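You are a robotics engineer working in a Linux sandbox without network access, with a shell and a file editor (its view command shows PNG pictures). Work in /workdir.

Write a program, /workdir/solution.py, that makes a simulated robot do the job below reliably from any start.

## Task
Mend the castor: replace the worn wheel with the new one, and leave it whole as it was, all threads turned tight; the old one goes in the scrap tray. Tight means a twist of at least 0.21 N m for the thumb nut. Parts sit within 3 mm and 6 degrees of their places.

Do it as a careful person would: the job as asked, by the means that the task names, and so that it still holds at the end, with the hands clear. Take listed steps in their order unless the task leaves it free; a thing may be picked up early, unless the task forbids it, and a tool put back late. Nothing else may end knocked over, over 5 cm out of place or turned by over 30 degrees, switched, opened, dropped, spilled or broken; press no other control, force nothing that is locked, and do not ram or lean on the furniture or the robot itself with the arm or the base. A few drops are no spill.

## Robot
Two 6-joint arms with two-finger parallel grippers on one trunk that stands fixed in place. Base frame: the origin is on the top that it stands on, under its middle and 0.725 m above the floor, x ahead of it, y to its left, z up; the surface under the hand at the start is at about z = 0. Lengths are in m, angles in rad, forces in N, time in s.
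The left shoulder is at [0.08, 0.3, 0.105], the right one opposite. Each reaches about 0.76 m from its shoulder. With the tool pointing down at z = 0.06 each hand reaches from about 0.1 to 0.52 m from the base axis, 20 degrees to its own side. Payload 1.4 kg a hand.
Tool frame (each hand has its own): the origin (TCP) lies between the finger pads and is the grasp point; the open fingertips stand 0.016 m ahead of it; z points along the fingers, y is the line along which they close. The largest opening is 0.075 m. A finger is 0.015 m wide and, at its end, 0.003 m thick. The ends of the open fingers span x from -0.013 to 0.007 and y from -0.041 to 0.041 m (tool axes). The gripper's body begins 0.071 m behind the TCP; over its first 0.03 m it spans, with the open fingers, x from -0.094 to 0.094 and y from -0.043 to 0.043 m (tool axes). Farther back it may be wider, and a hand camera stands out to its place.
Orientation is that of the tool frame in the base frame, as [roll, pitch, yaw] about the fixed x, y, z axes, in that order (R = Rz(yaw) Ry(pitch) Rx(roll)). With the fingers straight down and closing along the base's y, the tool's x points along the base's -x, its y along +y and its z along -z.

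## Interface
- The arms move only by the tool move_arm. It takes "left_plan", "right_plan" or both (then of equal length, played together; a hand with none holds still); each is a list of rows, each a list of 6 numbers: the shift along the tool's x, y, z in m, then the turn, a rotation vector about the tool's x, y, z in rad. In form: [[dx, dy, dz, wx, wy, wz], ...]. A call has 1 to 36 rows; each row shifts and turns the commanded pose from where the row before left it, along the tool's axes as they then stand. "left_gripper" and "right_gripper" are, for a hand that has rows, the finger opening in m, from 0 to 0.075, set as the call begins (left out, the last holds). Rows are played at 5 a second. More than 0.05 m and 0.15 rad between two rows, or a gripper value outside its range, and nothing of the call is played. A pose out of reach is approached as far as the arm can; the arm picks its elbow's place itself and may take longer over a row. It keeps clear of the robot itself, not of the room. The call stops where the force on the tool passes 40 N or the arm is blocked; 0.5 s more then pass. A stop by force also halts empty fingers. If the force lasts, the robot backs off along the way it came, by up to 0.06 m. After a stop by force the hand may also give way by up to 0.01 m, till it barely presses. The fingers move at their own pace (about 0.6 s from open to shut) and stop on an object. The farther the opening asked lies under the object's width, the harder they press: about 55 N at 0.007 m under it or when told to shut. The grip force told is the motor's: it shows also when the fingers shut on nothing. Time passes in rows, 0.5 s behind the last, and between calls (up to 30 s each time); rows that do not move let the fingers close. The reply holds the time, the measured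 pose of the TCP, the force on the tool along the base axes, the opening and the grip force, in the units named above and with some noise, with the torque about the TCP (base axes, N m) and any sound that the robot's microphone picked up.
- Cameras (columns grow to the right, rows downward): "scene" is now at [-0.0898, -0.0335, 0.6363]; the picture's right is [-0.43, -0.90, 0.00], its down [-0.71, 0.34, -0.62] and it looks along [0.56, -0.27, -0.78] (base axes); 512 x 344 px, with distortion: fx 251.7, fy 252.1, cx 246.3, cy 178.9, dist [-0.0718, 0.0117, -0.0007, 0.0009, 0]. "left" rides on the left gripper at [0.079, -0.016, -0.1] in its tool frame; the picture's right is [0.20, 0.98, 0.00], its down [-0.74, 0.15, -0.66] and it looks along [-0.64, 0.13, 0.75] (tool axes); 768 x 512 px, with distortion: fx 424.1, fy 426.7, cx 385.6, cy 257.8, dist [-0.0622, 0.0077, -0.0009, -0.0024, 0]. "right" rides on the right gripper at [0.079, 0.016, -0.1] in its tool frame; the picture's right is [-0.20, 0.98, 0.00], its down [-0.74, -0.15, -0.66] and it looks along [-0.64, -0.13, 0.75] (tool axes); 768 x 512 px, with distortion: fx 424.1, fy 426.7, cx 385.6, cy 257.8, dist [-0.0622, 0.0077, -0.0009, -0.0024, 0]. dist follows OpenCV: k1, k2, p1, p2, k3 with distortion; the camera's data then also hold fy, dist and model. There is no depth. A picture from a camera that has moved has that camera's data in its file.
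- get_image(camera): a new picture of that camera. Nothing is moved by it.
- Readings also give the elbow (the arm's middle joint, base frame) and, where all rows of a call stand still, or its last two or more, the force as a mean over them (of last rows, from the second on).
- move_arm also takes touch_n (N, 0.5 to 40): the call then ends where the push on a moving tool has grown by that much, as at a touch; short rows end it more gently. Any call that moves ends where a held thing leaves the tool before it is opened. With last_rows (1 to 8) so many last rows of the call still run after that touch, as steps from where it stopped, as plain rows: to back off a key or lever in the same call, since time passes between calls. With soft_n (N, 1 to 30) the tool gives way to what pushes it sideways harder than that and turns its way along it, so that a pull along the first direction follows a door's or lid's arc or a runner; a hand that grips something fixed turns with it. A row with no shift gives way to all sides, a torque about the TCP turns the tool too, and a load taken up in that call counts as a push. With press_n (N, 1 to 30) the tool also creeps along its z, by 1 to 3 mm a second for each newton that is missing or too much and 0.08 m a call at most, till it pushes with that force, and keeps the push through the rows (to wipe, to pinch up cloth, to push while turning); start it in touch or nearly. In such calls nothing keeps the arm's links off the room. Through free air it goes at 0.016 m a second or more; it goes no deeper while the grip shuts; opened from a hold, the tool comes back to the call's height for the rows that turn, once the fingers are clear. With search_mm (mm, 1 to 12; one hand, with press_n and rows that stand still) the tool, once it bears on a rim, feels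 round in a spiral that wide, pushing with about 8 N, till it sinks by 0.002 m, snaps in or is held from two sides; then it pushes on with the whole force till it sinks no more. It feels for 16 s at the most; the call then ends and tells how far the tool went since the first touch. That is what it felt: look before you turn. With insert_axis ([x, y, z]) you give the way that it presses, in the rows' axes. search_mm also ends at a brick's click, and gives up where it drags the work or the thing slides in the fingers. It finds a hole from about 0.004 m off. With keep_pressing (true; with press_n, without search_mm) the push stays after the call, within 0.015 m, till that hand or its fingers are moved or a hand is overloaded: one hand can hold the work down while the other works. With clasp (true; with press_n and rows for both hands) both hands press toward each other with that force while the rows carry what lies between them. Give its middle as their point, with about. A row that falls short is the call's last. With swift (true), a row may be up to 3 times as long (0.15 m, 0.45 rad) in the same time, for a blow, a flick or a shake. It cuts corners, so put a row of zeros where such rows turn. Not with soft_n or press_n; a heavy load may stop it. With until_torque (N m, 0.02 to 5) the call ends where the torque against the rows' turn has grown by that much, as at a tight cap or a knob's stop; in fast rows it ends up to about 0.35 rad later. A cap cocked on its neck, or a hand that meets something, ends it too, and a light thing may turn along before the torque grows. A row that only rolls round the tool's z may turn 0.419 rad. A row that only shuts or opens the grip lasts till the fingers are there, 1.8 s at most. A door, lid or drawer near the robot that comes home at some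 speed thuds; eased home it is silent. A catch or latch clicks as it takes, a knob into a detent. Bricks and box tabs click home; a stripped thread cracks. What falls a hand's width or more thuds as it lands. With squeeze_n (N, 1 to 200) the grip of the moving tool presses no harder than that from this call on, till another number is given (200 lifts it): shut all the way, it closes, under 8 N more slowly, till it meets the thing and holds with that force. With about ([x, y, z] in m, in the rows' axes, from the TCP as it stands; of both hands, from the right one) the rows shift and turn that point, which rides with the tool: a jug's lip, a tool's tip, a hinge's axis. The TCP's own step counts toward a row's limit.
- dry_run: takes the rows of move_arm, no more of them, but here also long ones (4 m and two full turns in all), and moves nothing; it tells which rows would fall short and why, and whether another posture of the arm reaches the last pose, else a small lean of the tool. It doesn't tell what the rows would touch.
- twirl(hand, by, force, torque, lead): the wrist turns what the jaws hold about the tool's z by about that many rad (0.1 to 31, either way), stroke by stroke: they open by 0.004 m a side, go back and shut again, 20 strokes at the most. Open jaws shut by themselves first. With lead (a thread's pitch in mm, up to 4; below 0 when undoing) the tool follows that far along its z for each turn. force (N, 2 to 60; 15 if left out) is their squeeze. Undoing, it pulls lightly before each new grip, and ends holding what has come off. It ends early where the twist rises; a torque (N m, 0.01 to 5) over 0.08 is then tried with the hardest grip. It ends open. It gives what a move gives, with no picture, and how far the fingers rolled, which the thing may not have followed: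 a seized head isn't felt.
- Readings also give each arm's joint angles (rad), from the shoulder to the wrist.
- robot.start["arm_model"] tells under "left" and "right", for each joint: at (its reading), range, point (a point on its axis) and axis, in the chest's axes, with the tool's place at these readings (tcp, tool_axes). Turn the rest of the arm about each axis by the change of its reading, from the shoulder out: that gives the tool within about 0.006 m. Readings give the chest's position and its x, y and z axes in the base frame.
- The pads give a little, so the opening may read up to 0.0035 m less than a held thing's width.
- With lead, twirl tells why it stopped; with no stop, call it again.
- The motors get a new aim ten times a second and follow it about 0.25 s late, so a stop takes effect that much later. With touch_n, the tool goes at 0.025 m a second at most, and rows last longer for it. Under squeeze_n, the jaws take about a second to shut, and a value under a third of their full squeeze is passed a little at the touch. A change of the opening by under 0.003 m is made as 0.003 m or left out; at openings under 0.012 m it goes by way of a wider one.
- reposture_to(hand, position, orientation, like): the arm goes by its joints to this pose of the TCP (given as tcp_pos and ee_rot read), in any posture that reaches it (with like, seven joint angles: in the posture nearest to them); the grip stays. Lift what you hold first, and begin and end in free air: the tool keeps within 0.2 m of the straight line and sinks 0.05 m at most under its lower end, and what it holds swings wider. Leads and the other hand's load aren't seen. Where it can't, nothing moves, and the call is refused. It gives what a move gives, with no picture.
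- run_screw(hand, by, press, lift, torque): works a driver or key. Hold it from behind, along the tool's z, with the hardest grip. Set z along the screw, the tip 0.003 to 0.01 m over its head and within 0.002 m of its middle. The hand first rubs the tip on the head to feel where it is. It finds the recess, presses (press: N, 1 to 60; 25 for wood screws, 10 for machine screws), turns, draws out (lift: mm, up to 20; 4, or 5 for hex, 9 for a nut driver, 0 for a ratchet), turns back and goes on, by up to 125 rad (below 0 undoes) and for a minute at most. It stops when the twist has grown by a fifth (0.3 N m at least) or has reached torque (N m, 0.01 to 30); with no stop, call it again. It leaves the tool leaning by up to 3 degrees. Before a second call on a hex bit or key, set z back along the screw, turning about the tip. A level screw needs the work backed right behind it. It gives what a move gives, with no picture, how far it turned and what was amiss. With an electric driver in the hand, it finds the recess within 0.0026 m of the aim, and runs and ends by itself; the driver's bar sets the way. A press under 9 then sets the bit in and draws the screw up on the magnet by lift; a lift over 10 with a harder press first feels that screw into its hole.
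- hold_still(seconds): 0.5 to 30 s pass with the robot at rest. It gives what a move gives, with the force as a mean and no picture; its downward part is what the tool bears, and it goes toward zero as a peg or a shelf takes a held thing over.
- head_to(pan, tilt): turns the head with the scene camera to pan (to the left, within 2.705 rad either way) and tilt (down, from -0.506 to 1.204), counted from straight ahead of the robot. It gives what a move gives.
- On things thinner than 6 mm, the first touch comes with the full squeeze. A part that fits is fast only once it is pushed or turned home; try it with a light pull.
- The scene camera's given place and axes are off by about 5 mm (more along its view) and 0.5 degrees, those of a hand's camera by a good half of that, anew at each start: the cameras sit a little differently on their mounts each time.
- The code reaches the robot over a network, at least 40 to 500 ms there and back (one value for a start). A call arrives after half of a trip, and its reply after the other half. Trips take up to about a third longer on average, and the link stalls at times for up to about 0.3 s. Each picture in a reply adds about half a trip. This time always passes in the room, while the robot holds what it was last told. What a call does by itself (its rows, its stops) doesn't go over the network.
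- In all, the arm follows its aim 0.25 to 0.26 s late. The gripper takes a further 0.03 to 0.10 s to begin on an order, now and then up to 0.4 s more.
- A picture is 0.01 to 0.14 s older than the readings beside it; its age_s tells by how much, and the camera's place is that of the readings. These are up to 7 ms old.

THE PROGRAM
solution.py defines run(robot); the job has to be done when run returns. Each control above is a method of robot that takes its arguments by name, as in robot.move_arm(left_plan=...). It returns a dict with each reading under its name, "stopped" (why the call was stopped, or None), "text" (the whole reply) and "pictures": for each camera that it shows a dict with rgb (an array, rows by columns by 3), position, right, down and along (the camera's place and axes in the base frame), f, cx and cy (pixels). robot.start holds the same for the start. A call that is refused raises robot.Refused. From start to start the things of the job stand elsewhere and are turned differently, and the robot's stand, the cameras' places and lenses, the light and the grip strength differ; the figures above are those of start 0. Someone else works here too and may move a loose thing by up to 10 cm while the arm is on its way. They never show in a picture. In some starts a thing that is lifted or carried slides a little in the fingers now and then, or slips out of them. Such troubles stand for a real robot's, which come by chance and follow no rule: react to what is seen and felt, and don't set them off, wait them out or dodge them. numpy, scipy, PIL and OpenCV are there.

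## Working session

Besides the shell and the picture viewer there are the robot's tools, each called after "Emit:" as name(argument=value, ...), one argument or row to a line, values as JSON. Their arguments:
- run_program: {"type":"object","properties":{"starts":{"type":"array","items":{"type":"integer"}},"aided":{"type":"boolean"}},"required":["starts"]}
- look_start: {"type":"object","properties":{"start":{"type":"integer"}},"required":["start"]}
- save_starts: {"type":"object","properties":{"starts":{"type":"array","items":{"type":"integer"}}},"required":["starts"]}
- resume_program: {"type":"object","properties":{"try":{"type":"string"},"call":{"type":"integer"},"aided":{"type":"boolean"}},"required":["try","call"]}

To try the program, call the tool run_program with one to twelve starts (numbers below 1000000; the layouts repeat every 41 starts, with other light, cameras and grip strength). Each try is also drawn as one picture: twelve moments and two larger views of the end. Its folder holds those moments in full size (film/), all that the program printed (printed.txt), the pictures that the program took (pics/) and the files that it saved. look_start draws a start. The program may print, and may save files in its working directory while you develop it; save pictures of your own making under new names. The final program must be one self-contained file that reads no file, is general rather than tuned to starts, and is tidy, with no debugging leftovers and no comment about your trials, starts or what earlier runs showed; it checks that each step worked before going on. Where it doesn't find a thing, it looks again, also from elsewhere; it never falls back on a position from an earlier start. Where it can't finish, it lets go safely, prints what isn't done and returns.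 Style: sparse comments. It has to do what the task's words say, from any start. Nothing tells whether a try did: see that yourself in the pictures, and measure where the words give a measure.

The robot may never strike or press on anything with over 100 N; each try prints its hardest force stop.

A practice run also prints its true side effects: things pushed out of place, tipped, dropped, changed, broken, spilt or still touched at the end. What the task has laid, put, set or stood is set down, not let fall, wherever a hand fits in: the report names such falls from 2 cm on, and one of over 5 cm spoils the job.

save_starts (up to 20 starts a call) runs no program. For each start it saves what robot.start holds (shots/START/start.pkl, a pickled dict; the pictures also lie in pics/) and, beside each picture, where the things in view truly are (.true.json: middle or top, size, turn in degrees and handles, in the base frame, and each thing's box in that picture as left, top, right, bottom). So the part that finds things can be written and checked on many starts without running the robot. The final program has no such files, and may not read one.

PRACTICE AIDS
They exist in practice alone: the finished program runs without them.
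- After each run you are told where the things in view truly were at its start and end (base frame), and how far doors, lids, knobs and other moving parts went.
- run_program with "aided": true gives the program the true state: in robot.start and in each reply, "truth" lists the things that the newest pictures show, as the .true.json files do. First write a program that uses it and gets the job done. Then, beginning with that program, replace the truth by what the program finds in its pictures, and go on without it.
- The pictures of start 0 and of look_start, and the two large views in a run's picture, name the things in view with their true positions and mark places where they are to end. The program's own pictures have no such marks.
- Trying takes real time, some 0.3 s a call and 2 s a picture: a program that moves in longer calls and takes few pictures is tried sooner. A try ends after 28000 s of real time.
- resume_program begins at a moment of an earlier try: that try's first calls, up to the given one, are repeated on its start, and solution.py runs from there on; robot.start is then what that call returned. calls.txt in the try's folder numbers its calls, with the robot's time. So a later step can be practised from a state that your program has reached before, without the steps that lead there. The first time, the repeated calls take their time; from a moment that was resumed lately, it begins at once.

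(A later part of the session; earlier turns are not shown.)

```bash
cd /workdir; mkdir -p dev; cat > dev/base0.py <<'E'
import numpy as np, pickle
from scipy.spatial.transform import Rotation as Rot
DOWN=np.diag([-1.,1,-1])
def rz(a): return Rot.from_rotvec([0,0,a]).as_matrix()
def ry(a): return Rot.from_rotvec([0,a,0]).as_matrix()
def rx(a): return Rot.from_rotvec([a,0,0]).as_matrix()
class Rig:
    def __init__(s,robot):
        s.r=robot; s.last=robot.start; s.n=0
    def pose(s,h):
        return np.array(s.last[h+'_tcp_pos']),Rot.from_euler('xyz',s.last[h+'_ee_rot']).as_matrix()
    def rows(s,p0,R0,p,R,step=0.04,ang=0.12):
        rv=Rot.from_matrix(R0.T@R).as_rotvec()
        n=int(max(1,np.ceil(np.linalg.norm(p-p0)/step),np.ceil(np.linalg.norm(rv)/ang)))
        out=[]
        for i in range(n):
            Ri=R0@Rot.from_rotvec(rv*i/n).as_matrix()
            out.append([*map(float,Ri.T@(p-p0)/n),*map(float,rv/n)])
        return out
    def move(s,h,rows,grip=None,**kw):
        if grip is not None: kw[h+'_gripper']=grip
        s.last=s.r.move_arm(**{h+'_plan':rows},**kw)
        return s.last
    def goto(s,h,p,R,**kw):
        p=np.array(p,float)
        p0,R0=s.pose(h)
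        s.move(h,s.rows(p0,R0,p,R),**kw)
        p1,R1=s.pose(h)
        print('goto',h,p,'err',np.round((p1-p)*1000,1),np.round(np.degrees(Rot.from_matrix(R1@R.T).as_rotvec()),2),s.last['stopped'],s.last[h+'_wrist_force'],list(s.last['pictures']))
    def pic(s,c,name=None):
        r=s.r.get_image(camera=c)
        pickle.dump(r,open('%s.pkl'%(name or 'p%d'%s.n),'wb')); s.n+=1
        return r
E
cat dev/base0.py > solution.py; cat >> solution.py <<'E'
def run(robot):
    g=Rig(robot)
    print([a for a in dir(robot) if not a.startswith('_')])
    g.goto('right',[0.36,-0.3,0.25],DOWN)
    print(g.last['text'])
    print(g.last.keys())
    for i in range(3):
        g.move('right',[[0]*6]); print(g.pose('right')[0],g.last['clock'])
    g.goto('right',[0.36,-0.15,0.25],DOWN@ry(-0.35))
    r=g.pic('right'); print(r.keys(), r['text'])
    g.goto('right',[0.36,-0.05,0.22],DOWN@ry(-0.35))
    g.pic('right')
    g.goto('right',[0.36,-0.05,0.2],DOWN)
    g.pic('right')
    g.goto('right',[0.30,-0.115,0.2],DOWN)
    g.pic('right')
    g.goto('right',[0.27,-0.14,0.17],DOWN)
    g.pic('right')
    g.goto('right',[0.22,-0.14,0.13],DOWN)
    g.pic('right')
    g.goto('right',[0.22,-0.14,0.2],DOWN)
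    g.goto('right',[0.27,0.03,0.15],DOWN)
    g.pic('right')
E
```

```text
(no output)
```

Emit:
run_program(
  starts=[0],
  aided=true,
)

```text
start 0: the program ran to its end; ended at 14 s after 19 calls; force stops 0; side effects: none; picture: runs/004_start0/film.png
truly, at the start (base frame, m): new wheel middle [0.308, 0.042, 0.031], turned 170.0 degrees; side plate middle [0.3, -0.159, 0.099], turned -90.0 degrees; thumb nut middle [0.3, -0.203, 0.111], turned -90.0 degrees; thumb nut middle [0.3, -0.115, 0.111], turned -90.0 degrees; yellow axle cap middle [0.3, -0.115, 0.126], turned -90.0 degrees; worn wheel middle [0.3, -0.115, 0.059], turned -90.0 degrees; castor fork in its holder middle [0.3, -0.178, 0.068], turned -90.0 degrees; scrap tray middle [0.31, -0.45, 0.023], turned -90.0 degrees; repair board middle [0.32, -0.115, 0.005], turned -90.0 degrees; castor leaflet middle [0.572, -0.118, 0.133], turned -93.0 degrees; yut throwing stick middle [0.43, 0.582, 0.046], turned -90.0 degrees; yut throwing stick middle [0.43, 0.614, 0.046], turned -90.0 degrees; game tray middle [0.43, 0.63, 0.05], turned -180.0 degrees; new year envelope middle [0.65, 0.65, 0.036], its own corners [[0.597, 0.564, 0.035], [0.687, 0.556, 0.035], [0.703, 0.736, 0.035], [0.613, 0.744, 0.035]], 100% lying open
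truly, at the end (base frame, m): new wheel middle [0.308, 0.042, 0.031], turned 170.0 degrees; white spacer middle [0.3, -0.115, 0.087], turned -90.0 degrees; side plate middle [0.3, -0.159, 0.099], turned -90.0 degrees; thumb nut middle [0.3, -0.203, 0.111], turned -90.0 degrees; thumb nut middle [0.3, -0.115, 0.111], turned -90.0 degrees; yellow axle cap middle [0.3, -0.115, 0.126], turned -90.0 degrees; worn wheel middle [0.3, -0.115, 0.059], turned -90.0 degrees; scrap tray top [0.31, -0.45, 0.013], turned -90.0 degrees; repair board middle [0.32, -0.115, 0.005], turned -90.0 degrees; castor fork in its holder middle [0.3, -0.178, 0.068], turned -90.0 degrees; yut throwing stick middle [0.43, 0.582, 0.046], turned -90.0 degrees; yut throwing stick middle [0.43, 0.614, 0.046], turned -90.0 degrees; castor leaflet middle [0.572, -0.118, 0.133], turned -93.0 degrees; game tray middle [0.43, 0.63, 0.05], turned -180.0 degrees; new year envelope middle [0.65, 0.65, 0.036], its own corners [[0.597, 0.564, 0.035], [0.687, 0.556, 0.035], [0.703, 0.736, 0.035], [0.613, 0.744, 0.035]], 100% lying open
 err [ 30.7   3.1 -92.9] [ 0.38 -0.23  0.61] None [-0.4, 0.3, -2.3] []
clock: 1.0
left_tcp_pos: [0.3973, 0.2972, 0.1321]
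left_ee_rot: [-3.137, -0.003, -3.136]
left_wrist_force: [0.2, -0.9, -0.3]
left_ft_torque: [-0.01, -0.05, 0.01]
left_finger_gap: 0.075
left_grasp_force: 0.1
left_joint angles: [0.005, 0.435, 0.0, 1.265, 1.443, 1.566, 0.01]
left_elbow: [0.1909, 0.299, 0.344]
right_tcp_pos: [0.3907, -0.2969, 0.1571]
right_ee_rot: [3.135, 0.004, -3.131]
right_wrist_force: [-0.4, 0.3, -2.3]
right_ft_torque: [0.02, -0.03, -0.01]
right_finger_gap: 0.075
right_grasp_force: 0.0
right_joint angles: [0.007, 0.415, 0.0, 1.19, 1.531, 1.564, -0.003]
right_elbow: [0.1871, -0.2991, 0.3471]
right hand out of reach, approached as far as the arm can: row 2 (row 2: joint 4 at its end (1 is at the shoulder); short by 0.033 m and 0.0 rad)
right joints allow a turn about the tool's z of: [2.094, -2.094]
chest position: [-0.0001, 0.0, 0.1051]
chest axes: [[1.0, 0.0, 0.0], [0.0, 1.0, 0.0], [0.0, 0.0, 1.0]]
head pan, tilt: [-0.445, 0.899]
dict_keys(['stopped', 'text', 'clock', 'left_tcp_pos', 'left_ee_rot', 'left_wrist_force', 'left_ft_torque', 'left_finger_gap', 'left_grasp_force', 'left_joint angles', 'left_elbow', 'right_tcp_pos', 'right_ee_rot', 'right_wrist_force', 'right_ft_torque', 'right_finger_gap', 'right_grasp_force', 'right_joint angles', 'right_elbow', 'right hand out of reach, approached as far as the arm can', "right joints allow a turn about the tool's z of", 'chest position', 'chest axes', 'head pan, tilt', 'truth', 'pictures'])
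[ 0.3907 -0.2969  0.1572] 1.8
[ 0.3908 -0.2969  0.1572] 2.6
[ 0.3908 -0.2969  0.1573] 3.4
goto right [ 0.36 -0.15  0.25] err [  5.7 -27.  -17.5] [0.34 3.78 0.55] None [4.2, 1.1, 4.0] []
dict_keys(['stopped', 'text', 'taken', 'truth', 'pictures']) taken
goto right [ 0.36 -0.05  0.22] err [-0.6 -2.3 -2.3] [ 0.09 -0.34 -0.06] None [2.3, 3.0, 3.0] []
goto right [ 0.36 -0.05  0.2 ] err [-0.8 -2.3 16.5] [ 1.000e-02 -2.028e+01 -9.000e-02] None [2.7, 2.5, 2.1] []
goto right [ 0.3   -0.115  0.2  ] err [52.4 53.9 13.3] [ -0.28 -18.62  -0.52] None [3.0, 3.4, 3.0] []
goto right [ 0.27 -0.14  0.17] err [0.9 0.6 1.9] [ 0.21  0.11 -0.32] None [2.6, 2.0, 1.6] []
goto right [ 0.22 -0.14  0.13] err [ 1.9 -1.7  0.8] [-0.04  0.29  0.44] None [1.9, 1.5, 0.8] []
goto right [ 0.22 -0.14  0.2 ] err [ -1.5  -0.2 -20.7] [ 0.38 -0.4   0.21] None [-0.1, -1.3, -2.5] []
goto right [0.27 0.03 0.15] err [-11.8 -30.    2.8] [ 0.49 -0.11  0.21] None [-3.1, -4.2, -2.0] []
```

```bash
cd /workdir; ls -R runs/004_start0 | head -60; cat runs/004_start0/calls.txt | cut -c1-200; head -c 600 runs/004_start0/printed.txt
```

```text
runs/004_start0:
calls.txt
film
film.png
p0.pkl
p1.pkl
p2.pkl
p3.pkl
p4.pkl
p5.pkl
p6.pkl
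pics
printed.txt
solution.py

runs/004_start0/film:
00_0s.png
01_0s.png
02_5s.png
03_5s.png
04_5s.png
05_5s.png
06_10s.png
07_10s.png
08_10s.png
09_10s.png
10_14s.png
11_14s.png

runs/004_start0/pics:
000_left.json
000_left.png
000_right.json
000_right.png
000_scene.json
000_scene.png
007_right.json
007_right.png
009_right.json
009_right.png
011_right.json
011_right.png
013_right.json
013_right.png
016_right.json
016_right.png
018_right.json
018_right.png
021_right.json
021_right.png
1 1.0 s move_arm
2 1.8 s move_arm
3 2.6 s move_arm
4 3.4 s move_arm
5 5.0 s move_arm
6 5.2 s get_image
7 6.6 s move_arm
8 6.7 s get_image
9 7.6 s move_arm
10 7.7 s get_image
11 8.6 s move_arm
12 8.7 s get_image
13 10.2 s move_arm
14 10.3 s get_image
15 11.4 s move_arm
16 11.5 s get_image
17 12.6 s move_arm
18 14.2 s move_arm
19 14.3 s get_image
['Refused', 'start']
goto right [ 0.36 -0.3   0.25] err [ 30.7   3.1 -92.9] [ 0.38 -0.23  0.61] None [-0.4, 0.3, -2.3] []
clock: 1.0
left_tcp_pos: [0.3973, 0.2972, 0.1321]
left_ee_rot: [-3.137, -0.003, -3.136]
left_wrist_force: [0.2, -0.9, -0.3]
left_ft_torque: [-0.01, -0.05, 0.01]
left_finger_gap: 0.075
left_grasp_force: 0.1
left_joint angles: [0.005, 0.435, 0.0, 1.265, 1.443, 1.566, 0.01]
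left_elbow: [0.1909, 0.299, 0.344]
right_tcp_pos: [0.3907, -0.2969, 0.1571]
right_ee_rot: [3.135, 0.004, -3.131]
right_wrist_force: [-0.4, 0.3, -2.3]
right_ft_torque: [0.02, -0.03, -0.01]
right_finger_gap: 
```

View /workdir/runs/004_start0/film.png

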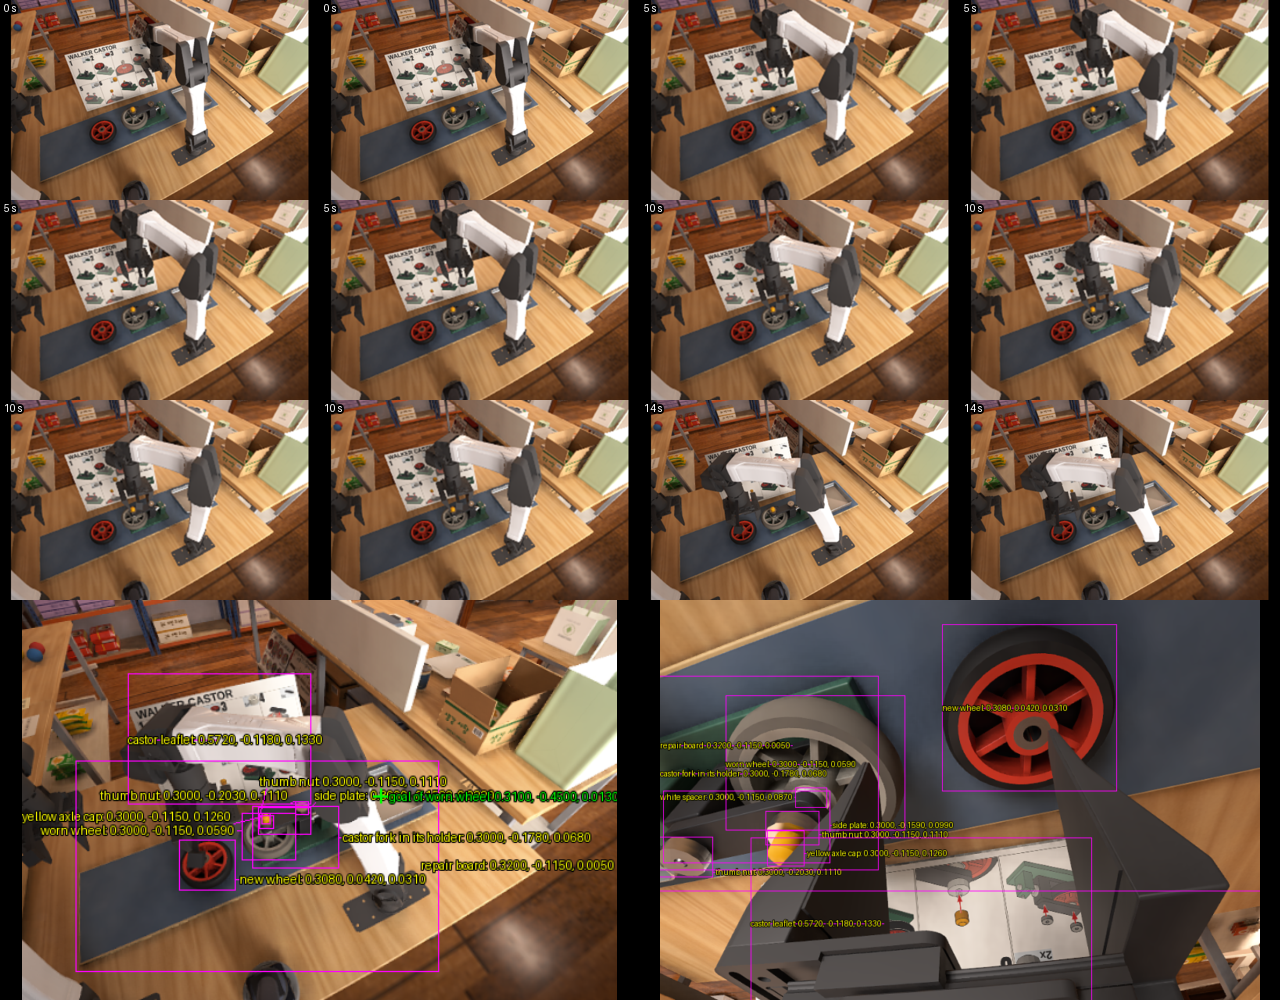

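```bash
cd /workdir; cat > dev/m.py <<'E'
import cv2,sys,numpy as np
# usage: m.py out cols scale rot files...
out,cols,sc,rot=sys.argv[1],int(sys.argv[2]),float(sys.argv[3]),int(sys.argv[4])
ims=[]
for f in sys.argv[5:]:
    im=cv2.imread(f)
    if rot and im.shape[1]==768: im=im[::-1,::-1].copy()
    im=cv2.resize(im,(int(768*sc),int(512*sc)),interpolation=cv2.INTER_AREA if sc<1 else cv2.INTER_CUBIC)
    cv2.putText(im,f.split('/')[-1][:-4],(3,14),0,0.5,(0,255,255),1)
    ims.append(im)
while len(ims)%cols: ims.append(ims[0]*0)
cv2.imwrite(out,np.vstack([np.hstack(ims[k:k+cols]) for k in range(0,len(ims),cols)]))
E
P=runs/004_start0/pics; python3 dev/m.py pics/m.png 2 1 1 $P/007_right.png $P/009_right.png $P/011_right.png $P/013_right.png $P/016_right.png $P/018_right.png
```

```text
(no output)
```

View /workdir/pics/m.png

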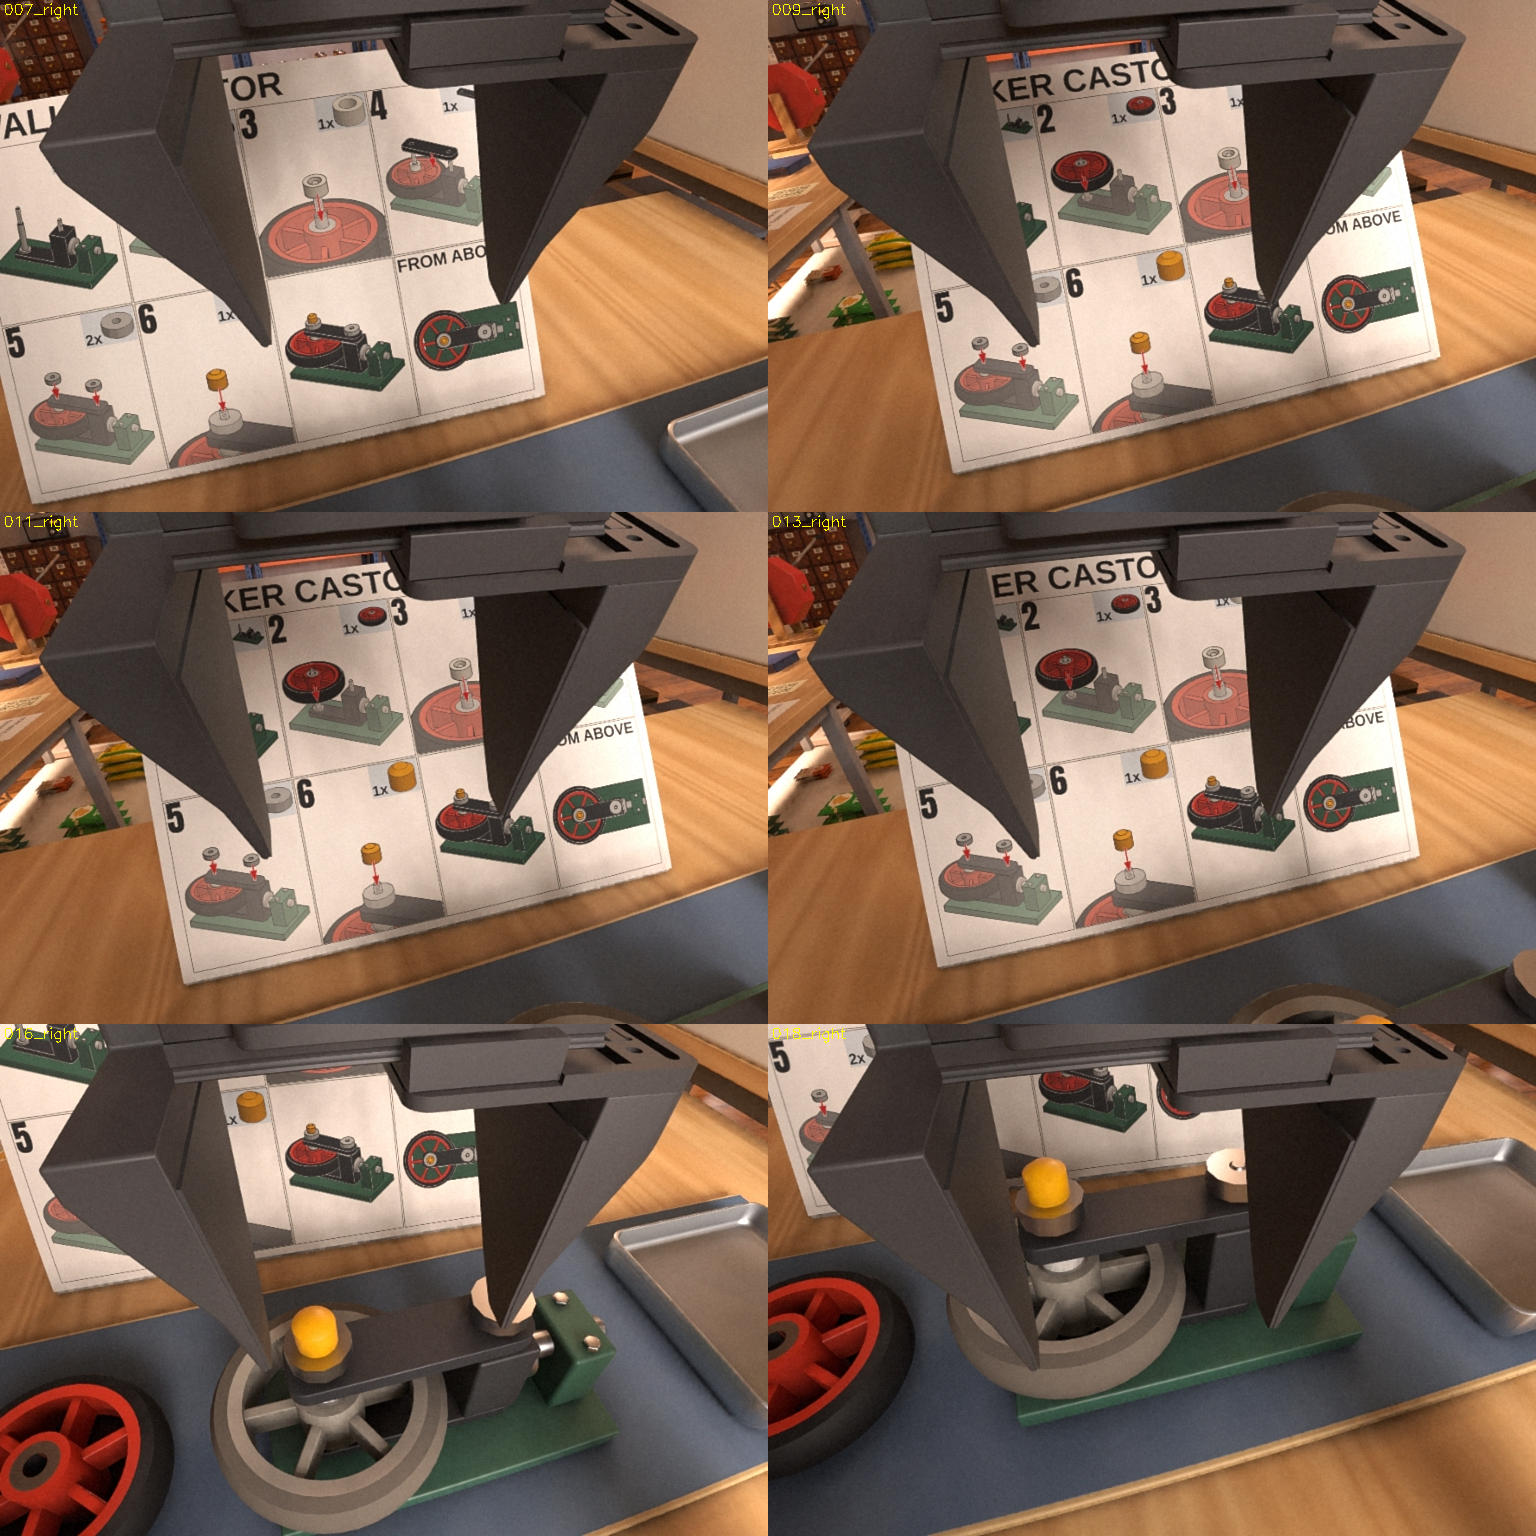

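```bash
cd /workdir; cat > dev/kin.py <<'E'
import numpy as np
from scipy.spatial.transform import Rotation as Rot
DOWN=np.diag([-1.,1,-1])
def rotv(v): return Rot.from_rotvec(v).as_matrix()
def logr(R): return Rot.from_matrix(R).as_rotvec()
def rz(a): return rotv([0,0,a])
def ry(a): return rotv([0,a,0])
def rx(a): return rotv([a,0,0])
IDX=[0,1,3,4,5,6]
class Kin:
    def __init__(s,start,h):
        m=start['arm_model'][h]; c=np.array(start['chest position'])
        s.at=np.array(m['at'])[IDX]; s.lim=np.array(m['range'])[IDX]
        s.pt=np.array(m['point'])[IDX]+c; s.ax=np.array(m['axis'])[IDX]
        s.ax/=np.linalg.norm(s.ax,axis=1)[:,None]
        s.p0=np.array(m['tcp'])+c
        u,_,v=np.linalg.svd(np.array(m['tool_axes']).T); s.R0=u@v
    def fk(s,q,jac=False):
        R=np.eye(3); t=np.zeros(3); A=[];P=[]
        for i in range(6):
            A.append(R@s.ax[i]); P.append(R@s.pt[i]+t)
            Ri=rotv(s.ax[i]*(q[i]-s.at[i]))
            t=R@(s.pt[i]-Ri@s.pt[i])+t; R=R@Ri
        p=R@s.p0+t; R=R@s.R0
        if not jac: return p,R
        A=np.array(A);P=np.array(P)
        return p,R,np.vstack([np.cross(A,p-P).T,A.T])
    def ik(s,p,R,q=None):
        q=s.at.copy() if q is None else np.array(q,float)
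        for _ in range(40):
            p1,R1,J=s.fk(q,True)
            e=np.r_[p-p1,logr(R@R1.T)]
            if np.abs(e).max()<1e-5: return q
            d=np.linalg.solve(J.T@J+1e-5*np.eye(6),J.T@e)
            q=q+d*min(1,0.4/np.abs(d).max())
        return None
    def margin(s,q): return -9 if q is None else np.minimum(q-s.lim[:,0],s.lim[:,1]-q).min()
E
cat > dev/t1.py <<'E'
import pickle,sys; sys.path.insert(0,'dev')
from kin import *
s=pickle.load(open('shots/0/start.pkl','rb'))
K={h:Kin(s,h) for h in('left','right')}
print(K['right'].fk(np.array([0.007, 0.415, 1.19, 1.531, 1.564, -0.003])))
def minlean(h,p):
    k=K[h]; az=np.arctan2(p[1]-k.pt[0][1],p[0]-k.pt[0][0])
    for l in np.arange(-10,40,0.5):
        q=k.ik(np.array(p),rz(az)@ry(-np.radians(l))@DOWN)
        if k.margin(q)>0: return l
for x,y in [(.3,-.115),(.3,-.065),(.3,-.015),(.3,.035),(.3,.085),(.25,-.065),(.25,-.015),(.25,.035)]:
    print(x,y,'axle',{h:[minlean(h,[x,y,z]) for z in(.12,.135,.15,.18)] for h in K},'rear',{h:[minlean(h,[x,y-.088,z]) for z in(.12,.135)] for h in K})
E
python3 dev/t1.py; python3 - <<'E'
import json,glob
S={}
for f in glob.glob('/workdir/shots/*/pics/*.true.json'):
    for x in json.load(open(f))['things']:
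        if 'centre' in x: S.setdefault(x['name'],set()).add((tuple(x['size']),tuple(x['foot_top_z']),x['tilt']))
for k,v in S.items(): print(k,v)
E
```

```text
(array([ 0.39055842, -0.29673583,  0.15772122]), array([[-0.99993527, -0.01002415,  0.0053827 ],
       [-0.00998721,  0.99992668,  0.00684757],
       [-0.00545094,  0.00679337, -0.99996207]]))
0.3 -0.115 axle {'left': [np.float64(14.0), np.float64(16.0), np.float64(18.0), np.float64(22.5)], 'right': [np.float64(-10.0), np.float64(-7.0), np.float64(-3.5), np.float64(3.0)]} rear {'left': [np.float64(30.5), np.float64(32.0)], 'right': [np.float64(-10.0), np.float64(-10.0)]}
0.3 -0.065 axle {'left': [np.float64(7.0), np.float64(9.0), np.float64(11.0), np.float64(16.0)], 'right': [np.float64(-6.5), np.float64(-3.5), np.float64(-0.5), np.float64(5.0)]} rear {'left': [np.float64(21.0), np.float64(23.0)], 'right': [np.float64(-10.0), np.float64(-8.5)]}
0.3 -0.015 axle {'left': [np.float64(1.0), np.float64(3.5), np.float64(6.0), np.float64(11.0)], 'right': [np.float64(-2.0), np.float64(0.5), np.float64(3.0), np.float64(8.5)]} rear {'left': [np.float64(12.0), np.float64(14.0)], 'right': [np.float64(-9.0), np.float64(-6.0)]}
0.3 0.035 axle {'left': [np.float64(-4.0), np.float64(-1.5), np.float64(1.5), np.float64(7.0)], 'right': [np.float64(3.0), np.float64(5.5), np.float64(8.0), np.float64(13.0)]} rear {'left': [np.float64(5.5), np.float64(7.5)], 'right': [np.float64(-5.5), np.float64(-2.5)]}
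0.3 0.085 axle {'left': [np.float64(-8.0), np.float64(-5.0), np.float64(-2.0), np.float64(4.0)], 'right': [np.float64(9.5), np.float64(11.5), np.float64(14.0), np.float64(18.5)]} rear {'left': [np.float64(-0.5), np.float64(2.0)], 'right': [np.float64(-1.0), np.float64(1.5)]}
0.25 -0.065 axle {'left': [np.float64(3.0), np.float64(5.5), np.float64(8.0), np.float64(12.5)], 'right': [np.float64(-10.0), np.float64(-7.0), np.float64(-3.5), np.float64(3.0)]} rear {'left': [np.float64(16.5), np.float64(18.5)], 'right': [np.float64(-10.0), np.float64(-10.0)]}
0.25 -0.015 axle {'left': [np.float64(-2.5), np.float64(0.0), np.float64(2.5), np.float64(8.0)], 'right': [np.float64(-5.5), np.float64(-3.0), np.float64(0.0), np.float64(6.0)]} rear {'left': [np.float64(8.0), np.float64(10.5)], 'right': [np.float64(-10.0), np.float64(-9.5)]}
0.25 0.035 axle {'left': [np.float64(-7.5), np.float64(-4.5), np.float64(-1.5), np.float64(4.5)], 'right': [np.float64(-0.5), np.float64(2.0), np.float64(4.5), np.float64(10.0)]} rear {'left': [np.float64(1.5), np.float64(4.0)], 'right': [np.float64(-9.0), np.float64(-6.0)]}Traceback (most recent call last):
  File "<stdin>", line 5, in <module>
KeyError: 'size'
```

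```bash
cd /workdir; python3 - <<'E'
import json,glob
S={}
for f in glob.glob('/workdir/shots/*/pics/*.true.json'):
    for x in json.load(open(f))['things']:
        if 'centre' in x and 'size' in x and any(k in x['name'] for k in ['wheel','plate','nut','cap','castor','scrap','repair','spacer']): S.setdefault(x['name'],set()).add((tuple(x['size']),tuple(x['foot_top_z']),x['tilt']))
for k,v in S.items(): print(k,v)
import pickle
r=pickle.load(open('runs/004_start0/p6.pkl','rb'))
print([x for x in r['truth'] if 'spacer' in x['name']] if isinstance(r['truth'],list) else r['truth'])
print({k:v for k,v in r['pictures']['right'].items() if k!='rgb'})
E
cat > dev/crop.py <<'E'
import cv2,sys
f,x0,y0,x1,y1,sc=sys.argv[1],*map(int,sys.argv[2:7])
im=cv2.imread(f)
if im.shape[1]==768: im=im[::-1,::-1]
cv2.imwrite('pics/m.png',cv2.resize(im[y0:y1,x0:x1],None,fx=sc,fy=sc,interpolation=cv2.INTER_CUBIC))
E
python3 dev/crop.py runs/004_start0/pics/016_right.png 0 230 660 512 2
```

```text
new wheel {((0.124, 0.121, 0.044), (-0.008, 0.064), 13), ((0.124, 0.121, 0.044), (-0.013, 0.071), 15), ((0.124, 0.121, 0.044), (0.009, 0.053), 0), ((0.124, 0.121, 0.044), (-0.008, 0.065), 14), ((0.124, 0.121, 0.044), (-0.011, 0.068), 14)}
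side plate {((0.12, 0.034, 0.01), (0.094, 0.104), 0)}
thumb nut {((0.03, 0.03, 0.014), (0.104, 0.118), 0)}
yellow axle cap {((0.018, 0.018, 0.015), (0.119, 0.134), 0)}
worn wheel {((0.124, 0.121, 0.044), (0.037, 0.081), 0)}
scrap tray {((0.17, 0.17, 0.028), (0.009, 0.037), 0)}
castor fork in its holder {((0.205, 0.1, 0.119), (0.009, 0.128), 0)}
repair board {((0.92, 0.23, 0.009), (0.0, 0.009), 0)}
castor leaflet {((0.42, 0.193, 0.265), (0.0, 0.265), 0)}
[{'name': 'white spacer', 'centre': [0.3, -0.115, 0.087], 'size': [0.022, 0.022, 0.012], 'yaw': -90.0, 'tilt': 0, 'foot_top_z': [0.081, 0.093]}]
{'position': array([0.18  , 0.0152, 0.2529]), 'right': array([0.1997, 0.9798, 0.0088]), 'down': array([ 0.7384, -0.1563,  0.6561]), 'along': array([ 0.6441, -0.1245, -0.7547]), 'f': 424.1, 'cx': 385.6, 'cy': 257.8, 'fy': 426.7, 'dist': array([-0.0622,  0.0077, -0.0009, -0.0024,  0.    ]), 'model': 'radial', 'age_s': 0.086}
```

View /workdir/pics/m.png

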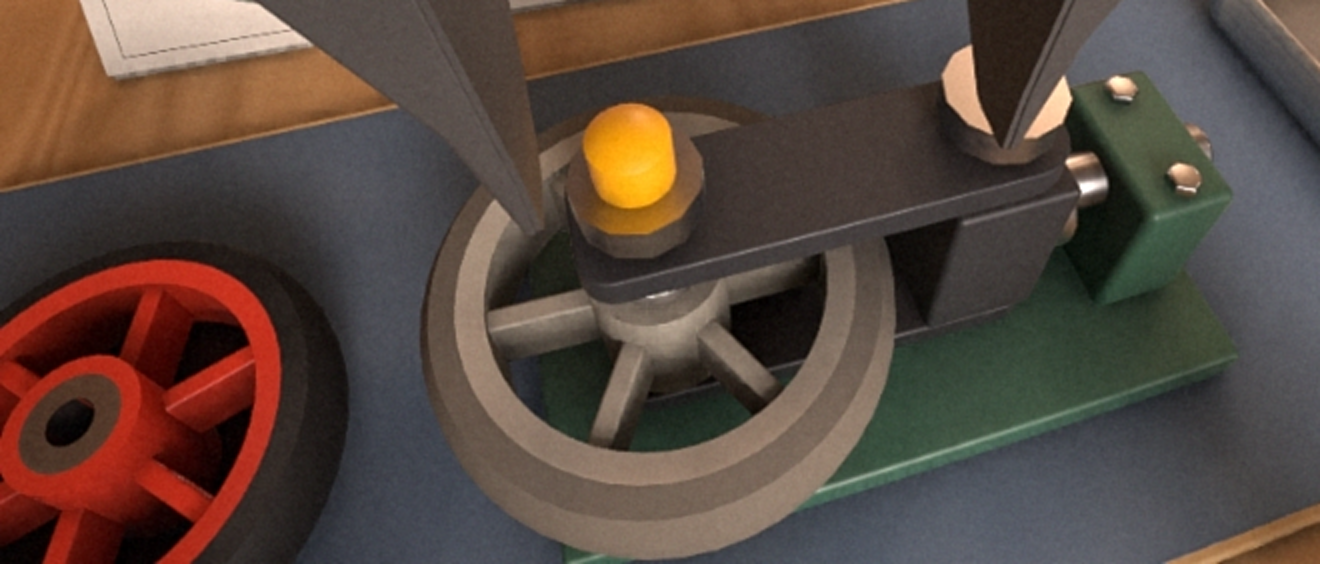

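```bash
cd /workdir; cat > dev/base1.py <<'E'
import pickle
class Rig:
    def __init__(s,robot):
        s.r=robot; s.last=robot.start; s.n=0; s.log=[]
        s.K={h:Kin(robot.start,h) for h in('left','right')}
    def pose(s,h):
        return np.array(s.last[h+'_tcp_pos']),Rot.from_euler('xyz',s.last[h+'_ee_rot']).as_matrix()
    def q(s,h): return np.array(s.last[h+'_joint angles'])[IDX]
    def orient(s,h,p,lean=0,yaw=0,roll=0):
        k=s.K[h]; az=np.arctan2(p[1]-k.pt[0][1],p[0]-k.pt[0][0])
        return rz(az)@ry(-np.radians(lean))@rx(np.radians(roll))@rz(np.radians(yaw))@DOWN
    def feas(s,h,p,yaw=0,lean=0,m=0.04):
        p=np.array(p,float)
        for l in np.arange(lean,60,1.):
            R=s.orient(h,p,l,yaw)
            if s.K[h].margin(s.K[h].ik(p,R,s.q(h)))>m: return R
    def rows(s,p0,R0,p,R,step=0.04,ang=0.12):
        rv=logr(R0.T@R)
        n=int(max(1,np.ceil(np.linalg.norm(p-p0)/step),np.ceil(np.linalg.norm(rv)/ang)))
        out=[]
        for i in range(n):
            Ri=R0@rotv(rv*i/n)
            out.append([*map(float,Ri.T@(p-p0)/n),*map(float,rv/n)])
        return out
    def move(s,h,rows,grip=None,**kw):
        if grip is not None: kw[h+'_gripper']=grip
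        s.last=s.r.move_arm(**{h+'_plan':rows},**kw)
        return s.last
    def goto(s,h,p,R,step=0.04,quiet=False,still=0,**kw):
        p=np.array(p,float)
        p0,R0=s.pose(h)
        s.move(h,s.rows(p0,R0,p,R,step)+[[0]*6]*still,**kw)
        p1,R1=s.pose(h)
        if not quiet: print('goto',h,np.round(p,4),'err',np.round((p1-p)*1000,1),np.round(np.degrees(logr(R1@R.T)),2),s.last['stopped'],s.last[h+'_wrist_force'],[k for k in s.last if 'reach' in k])
    def pic(s,c,name=None):
        r=s.r.get_image(camera=c)
        d={k:v for k,v in s.last.items() if k not in('pictures',)}
        d.update(cam=c,pic=r['pictures'][c],truth=r.get('truth'))
        pickle.dump(d,open('%s.pkl'%(name or 'p%03d'%s.n),'wb')); s.n+=1
        return r
E
cat dev/kin.py dev/base1.py > solution.py; cat >> solution.py <<'E'
def run(robot):
    g=Rig(robot)
    T={t['name']:t for t in robot.start['truth'] if 'centre' in t}
    A=np.array(T['worn wheel']['centre']); A[2]=0
    for h in('right','left'):
        home,Rh=g.pose(h)
        p=home+[-.06,0,.06]; g.goto(h,p,g.feas(h,p,lean=15))
        for (dx,dy,z,yaw,lean) in [(-.04,-.04,.2,0,0),(-.04,-.04,.17,-45,0),(0,-.04,.17,45,0),(-.0,0,.165,0,0),(0.0,0,.165,-80,0),(0,0,.165,80,0),(0.02,-.02,.22,0,0),(-.03,-.03,.22,0,25),(-.06,-.03,.17,0,30),(-.06,-.0,.17,-40 if h=='right' else 40,10),(-0.02,-.088,.165,-30 if h=='right' else 50,0)]:
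            p=A+[dx,dy,z]
            g.goto(h,p,g.feas(h,p,yaw,lean),still=1); g.pic(h)
        p=home+[-.06,0,.06]; g.goto(h,p,g.feas(h,p,lean=15))
        if h=='right':
            p0,R0=g.pose(h)
            for ax in range(3):
                for d in [1]*5+[-1]*5:
                    row=[0]*6; row[ax]=d*0.001
                    g.move(h,[row]); p1,R1=g.pose(h)
                    print(ax,d,np.round(R0.T@(p1-p0)*1000,1),np.round(np.degrees(logr(R0.T@R1)),2),g.last[h+'_wrist_force'])
            for w in (0.06,0.045,0.03,0.018,0.0):
                g.move(h,[[0]*6]*3,grip=w); print(w,g.last[h+'_finger_gap'],g.last[h+'_grasp_force']); g.pic(h)
            g.move(h,[[0]*6]*3,grip=0.075)
E
```

```text
(no output)
```

Emit:
run_program(
  starts=[3],
  aided=true,
)

```text
start 3: the program ran to its end; ended at 100 s after 89 calls; force stops 0; side effects: none; picture: runs/005_start3/film.png
truly, at the start (base frame, m): new wheel middle [0.257, 0.381, 0.031], turned -5.0 degrees; side plate middle [0.3, -0.059, 0.099], turned -90.0 degrees; thumb nut middle [0.3, -0.103, 0.111], turned -90.0 degrees; thumb nut middle [0.3, -0.015, 0.111], turned -90.0 degrees; yellow axle cap middle [0.3, -0.015, 0.126], turned -90.0 degrees; worn wheel middle [0.3, -0.015, 0.059], turned -90.0 degrees; scrap tray top [0.31, -0.35, 0.013], turned -90.0 degrees; scrap tray middle [0.31, -0.35, 0.023], turned -90.0 degrees; castor fork in its holder middle [0.3, -0.078, 0.068], turned -90.0 degrees; repair board middle [0.32, -0.015, 0.005], turned -90.0 degrees; ginger sweet carton back flap middle [0.365, -0.645, 0.215], turned to 106.0 degrees (shut 0.0, open 108.0); castor leaflet middle [0.628, 0.012, 0.133], turned -90.0 degrees; yut throwing stick middle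 [0.43, 0.682, 0.046], turned -90.0 degrees; yut throwing stick middle [0.43, 0.714, 0.046], turned -90.0 degrees; game tray middle [0.43, 0.73, 0.05], turned -180.0 degrees
truly, at the end (base frame, m): new wheel middle [0.257, 0.381, 0.031], turned -5.0 degrees; white spacer middle [0.3, -0.015, 0.087], turned -90.0 degrees; side plate middle [0.3, -0.059, 0.099], turned -90.0 degrees; thumb nut middle [0.3, -0.103, 0.111], turned -90.0 degrees; thumb nut middle [0.3, -0.015, 0.111], turned -90.0 degrees; yellow axle cap middle [0.3, -0.015, 0.126], turned -90.0 degrees; worn wheel middle [0.3, -0.015, 0.059], turned -90.0 degrees; scrap tray top [0.31, -0.35, 0.013], turned -90.0 degrees; scrap tray middle [0.31, -0.35, 0.023], turned -90.0 degrees; castor fork in its holder middle [0.3, -0.078, 0.068], turned -90.0 degrees; repair board middle [0.32, -0.015, 0.005], turned -90.0 degrees; yut throwing stick middle [0.43, 0.682, 0.046], turned -90.0 degrees; castor leaflet middle [0.628, 0.012, 0.133], turned -90.0 degrees; yut throwing stick middle [0.43, 0.714, 0.046], turned -90.0 degrees
truly, parts that move: ginger sweet carton back flap turns from 0 (shut) to 108 (open) degrees: 106 at the start, 106 to 106 on the way, 106 at the end
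-0.35 -0.38] [-3.0, -0.5, -1.6]
1 1 [-1.   1.4  0.2] [ 0.01 -0.35 -0.38] [-2.9, -0.2, -2.2]
1 1 [-0.9  3.1  0.6] [-0.1  -0.35 -0.39] [-2.7, -0.2, -2.4]
1 1 [-0.9  3.2  0.6] [-0.13 -0.35 -0.5 ] [-2.0, -0.8, -2.1]
1 -1 [-1.   3.2  0.6] [-0.13 -0.35 -0.5 ] [-2.5, -0.3, -1.5]
1 -1 [-1.1  2.4  0.4] [-0.09 -0.35 -0.33] [1.8, 0.0, 2.1]
1 -1 [-1.   1.9  0.3] [-0.04 -0.35 -0.16] [1.4, 0.7, 1.0]
1 -1 [-1.1  1.4  0.4] [-0.04 -0.35 -0.16] [1.5, 0.8, 0.2]
1 -1 [-1.1 -0.4  0.5] [ 0.   -0.34  0.  ] [2.8, 0.2, 1.9]
2 1 [-0.2 -0.7  1.8] [-0.   -0.17  0.  ] [2.6, 0.1, 1.8]
2 1 [-0.4 -1.   2. ] [ 0.03 -0.17  0.11] [2.1, 0.5, 1.3]
2 1 [-0.1 -0.5  3. ] [-0.   -0.17  0.  ] [1.9, 0.1, 2.2]
2 1 [-0.6 -0.8  3.6] [-0.   -0.29  0.  ] [0.6, 1.4, 0.4]
2 1 [-0.4 -0.5  5.6] [-0.03 -0.17 -0.11] [1.4, -0.5, 1.4]
2 -1 [-1.  -0.3  5.1] [ 0.09 -0.29 -0.11] [-2.3, 1.1, -1.9]
2 -1 [-1.2 -0.8  4.8] [ 0.   -0.34  0.  ] [-0.7, 0.4, -1.6]
2 -1 [-1.5 -1.   3.3] [ 0.11 -0.46  0.  ] [-0.4, 0.7, -1.6]
2 -1 [-1.5 -0.9  2.3] [ 0.11 -0.46  0.  ] [-0.9, 0.5, -1.5]
2 -1 [-1.4 -0.6  2.2] [ 0.09 -0.46 -0.11] [-0.1, 0.4, -2.9]
0.06 0.06 0.0
0.045 0.0451 0.0
0.03 0.0299 0.0
0.018 0.018 0.1
0.0 0.0 42.0
goto left [0.3389 0.2973 0.1917] err [-1.4  0.3 -0.2] [-0.2   0.39  0.11] None [2.9, 0.4, 2.0] []
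goto left [ 0.26  -0.055  0.2  ] err [ 1.7 -1.  -1.8] [ 0.12 -0.6   0.37] None [-3.4, 4.8, -3.7] []
goto left [ 0.26  -0.055  0.17 ] err [-1.7  0.5 -0.3] [0.07 0.42 0.09] None [1.5, -2.9, 0.9] []
goto left [ 0.3   -0.055  0.17 ] err [ 0.1  0.9 -0.5] [ 0.26  0.11 -0.73] None [3.1, -4.2, 3.0] []
goto left [ 0.3   -0.015  0.165] err [-0.5 -0.7  0.1] [-0.19  0.11  0.56] None [4.5, -3.9, 2.0] []
goto left [ 0.3   -0.015  0.165] err [0.1 0.8 0.5] [ 0.12 -0.22 -0.25] None [4.5, -5.0, 2.5] []
goto left [ 0.3   -0.015  0.165] err [ 0.7  2.2 -0.9] [   8.04  -10.71 -120.14] None [0.8, -1.4, 0.1] ['left hand out of reach, approached as far as the arm can']
goto left [ 0.32  -0.035  0.22 ] err [-0.5  0.2 -0.5] [0.13 0.21 0.17] None [3.4, -5.2, 4.2] []
goto left [ 0.27  -0.045  0.22 ] err [ 0.5 -2.2 -0.1] [0.05 0.07 0.25] None [2.3, -4.2, 3.9] []
goto left [ 0.24  -0.045  0.17 ] err [-0.8  0.2  0.5] [0.17 0.12 0.24] None [0.9, -2.7, 1.4] []
goto left [ 0.24  -0.015  0.17 ] err [ 1.7  0.8 -0.1] [-0.6  -1.03 -0.62] None [0.7, -0.9, 0.8] []
goto left [ 0.28  -0.103  0.165] err [-0.3  0.8 -0.5] [0.02 0.18 0.12] None [-2.9, 5.1, -1.8] []
goto left [0.3389 0.2973 0.1917] err [-3.8  2.5 -2.5] [0.09 0.68 0.71] None [-3.0, -1.4, -3.6] []
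```

```bash
cd /workdir; head -32 runs/005_start3/printed.txt; P=runs/005_start3/pics; ls $P/*.png | wc -l; python3 dev/m.py pics/m.png 4 0.5 1 $(ls $P/0[0-3]*_right.png | sed -n 2,13p) $(ls $P/*_right.png | tail -4)
```

```text
goto right [ 0.34   -0.2982  0.191 ] err [-0.6 -0.9 -0.2] [-0.09  0.5   0.03] None [3.4, 0.5, 2.7] []
goto right [ 0.26  -0.055  0.2  ] err [-0.2  0.4  0.9] [ 0.23 -0.67 -0.14] None [-0.8, -2.0, -1.3] []
goto right [ 0.26  -0.055  0.17 ] err [ 0.1 -0.1 -0.4] [-0.13 -0.07  0.39] None [2.0, 1.9, 1.3] []
goto right [ 0.3   -0.055  0.17 ] err [-0.1  0.2 -1.7] [-0.15  0.24 -0.67] None [2.3, 3.8, 2.8] []
goto right [ 0.3   -0.015  0.165] err [0.7 0.2 1.3] [ 0.07 -0.17  0.62] None [-4.6, -5.0, -3.7] []
goto right [ 0.3   -0.015  0.165] err [-1.1 -0.3 -1. ] [0.08 0.16 0.14] None [3.7, 3.2, 1.8] []
goto right [ 0.3   -0.015  0.165] err [ 1.8  1.7 -2.3] [   6.72    6.59 -110.48] None [-2.5, -2.6, -1.8] ['right hand out of reach, approached as far as the arm can']
goto right [ 0.32  -0.035  0.22 ] err [0.9 2.1 0.7] [-0.41  0.05  0.21] None [-2.7, -3.0, -4.3] []
goto right [ 0.27  -0.045  0.22 ] err [-2.1 -3.9 -0.4] [-0.93  0.88 -0.19] None [2.5, 2.5, 1.9] []
goto right [ 0.24  -0.045  0.17 ] err [ 0.4 -2.  -0.9] [0.04 0.01 0.24] None [1.6, 3.0, 2.5] []
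goto right [ 0.24  -0.015  0.17 ] err [-0.4  1.8  1.6] [ 0.21 -0.51  0.64] None [-2.2, -3.2, -2.1] []
goto right [ 0.28  -0.103  0.165] err [ 0.   2.4 -1.3] [ 0.54  0.18 -0.6 ] None [-3.2, -1.8, -1.2] []
goto right [ 0.34   -0.2982  0.191 ] err [-2.2 -1.8  1.9] [-0.48  0.56  0.04] None [-1.1, -0.3, -1.9] []
0 1 [-0.1 -0.8 -0.2] [0.14 0.   0.11] [0.4, 0.2, -1.7]
0 1 [ 1.  -0.6 -0.1] [ 0.11 -0.06  0.  ] [3.4, -0.8, 3.0]
0 1 [ 2.2 -1.1  0.2] [ 0.11 -0.06  0.  ] [3.3, 1.2, 2.5]
0 1 [ 3.3 -0.8  0.3] [ 0.11 -0.06  0.  ] [2.5, 0.1, 2.5]
0 1 [ 4.3 -0.5  0.1] [ 0.11 -0.06  0.  ] [2.7, 0.2, 2.1]
0 -1 [ 3.  -1.  -0.4] [ 0.11 -0.23  0.  ] [-3.2, 1.0, -2.4]
0 -1 [ 2.4 -0.5 -0.3] [ 0.09 -0.23 -0.11] [-2.0, 0.4, -2.2]
0 -1 [ 1.6 -0.9  0. ] [ 0.11 -0.23  0.  ] [-1.8, 0.2, -1.3]
0 -1 [-0.1 -1.2 -0.5] [ 0.11 -0.46  0.  ] [-1.9, -0.2, -2.2]
0 -1 [-0.4 -1.1  0. ] [ 0.11 -0.34  0.  ] [-3.7, 0.2, -2.9]
1 1 [-0.8  0.1  0.2] [ 0.06 -0.35 -0.22] [-2.4, -0.5, -2.6]
1 1 [-1.   1.4  0.2] [ 0.01 -0.35 -0.38] [-3.0, -0.5, -1.6]
1 1 [-1.   1.4  0.2] [ 0.01 -0.35 -0.38] [-2.9, -0.2, -2.2]
1 1 [-0.9  3.1  0.6] [-0.1  -0.35 -0.39] [-2.7, -0.2, -2.4]
1 1 [-0.9  3.2  0.6] [-0.13 -0.35 -0.5 ] [-2.0, -0.8, -2.1]
1 -1 [-1.   3.2  0.6] [-0.13 -0.35 -0.5 ] [-2.5, -0.3, -1.5]
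1 -1 [-1.1  2.4  0.4] [-0.09 -0.35 -0.33] [1.8, 0.0, 2.1]
1 -1 [-1.   1.9  0.3] [-0.04 -0.35 -0.16] [1.4, 0.7, 1.0]
1 -1 [-1.1  1.4  0.4] [-0.04 -0.35 -0.16] [1.5, 0.8, 0.2]
30
```

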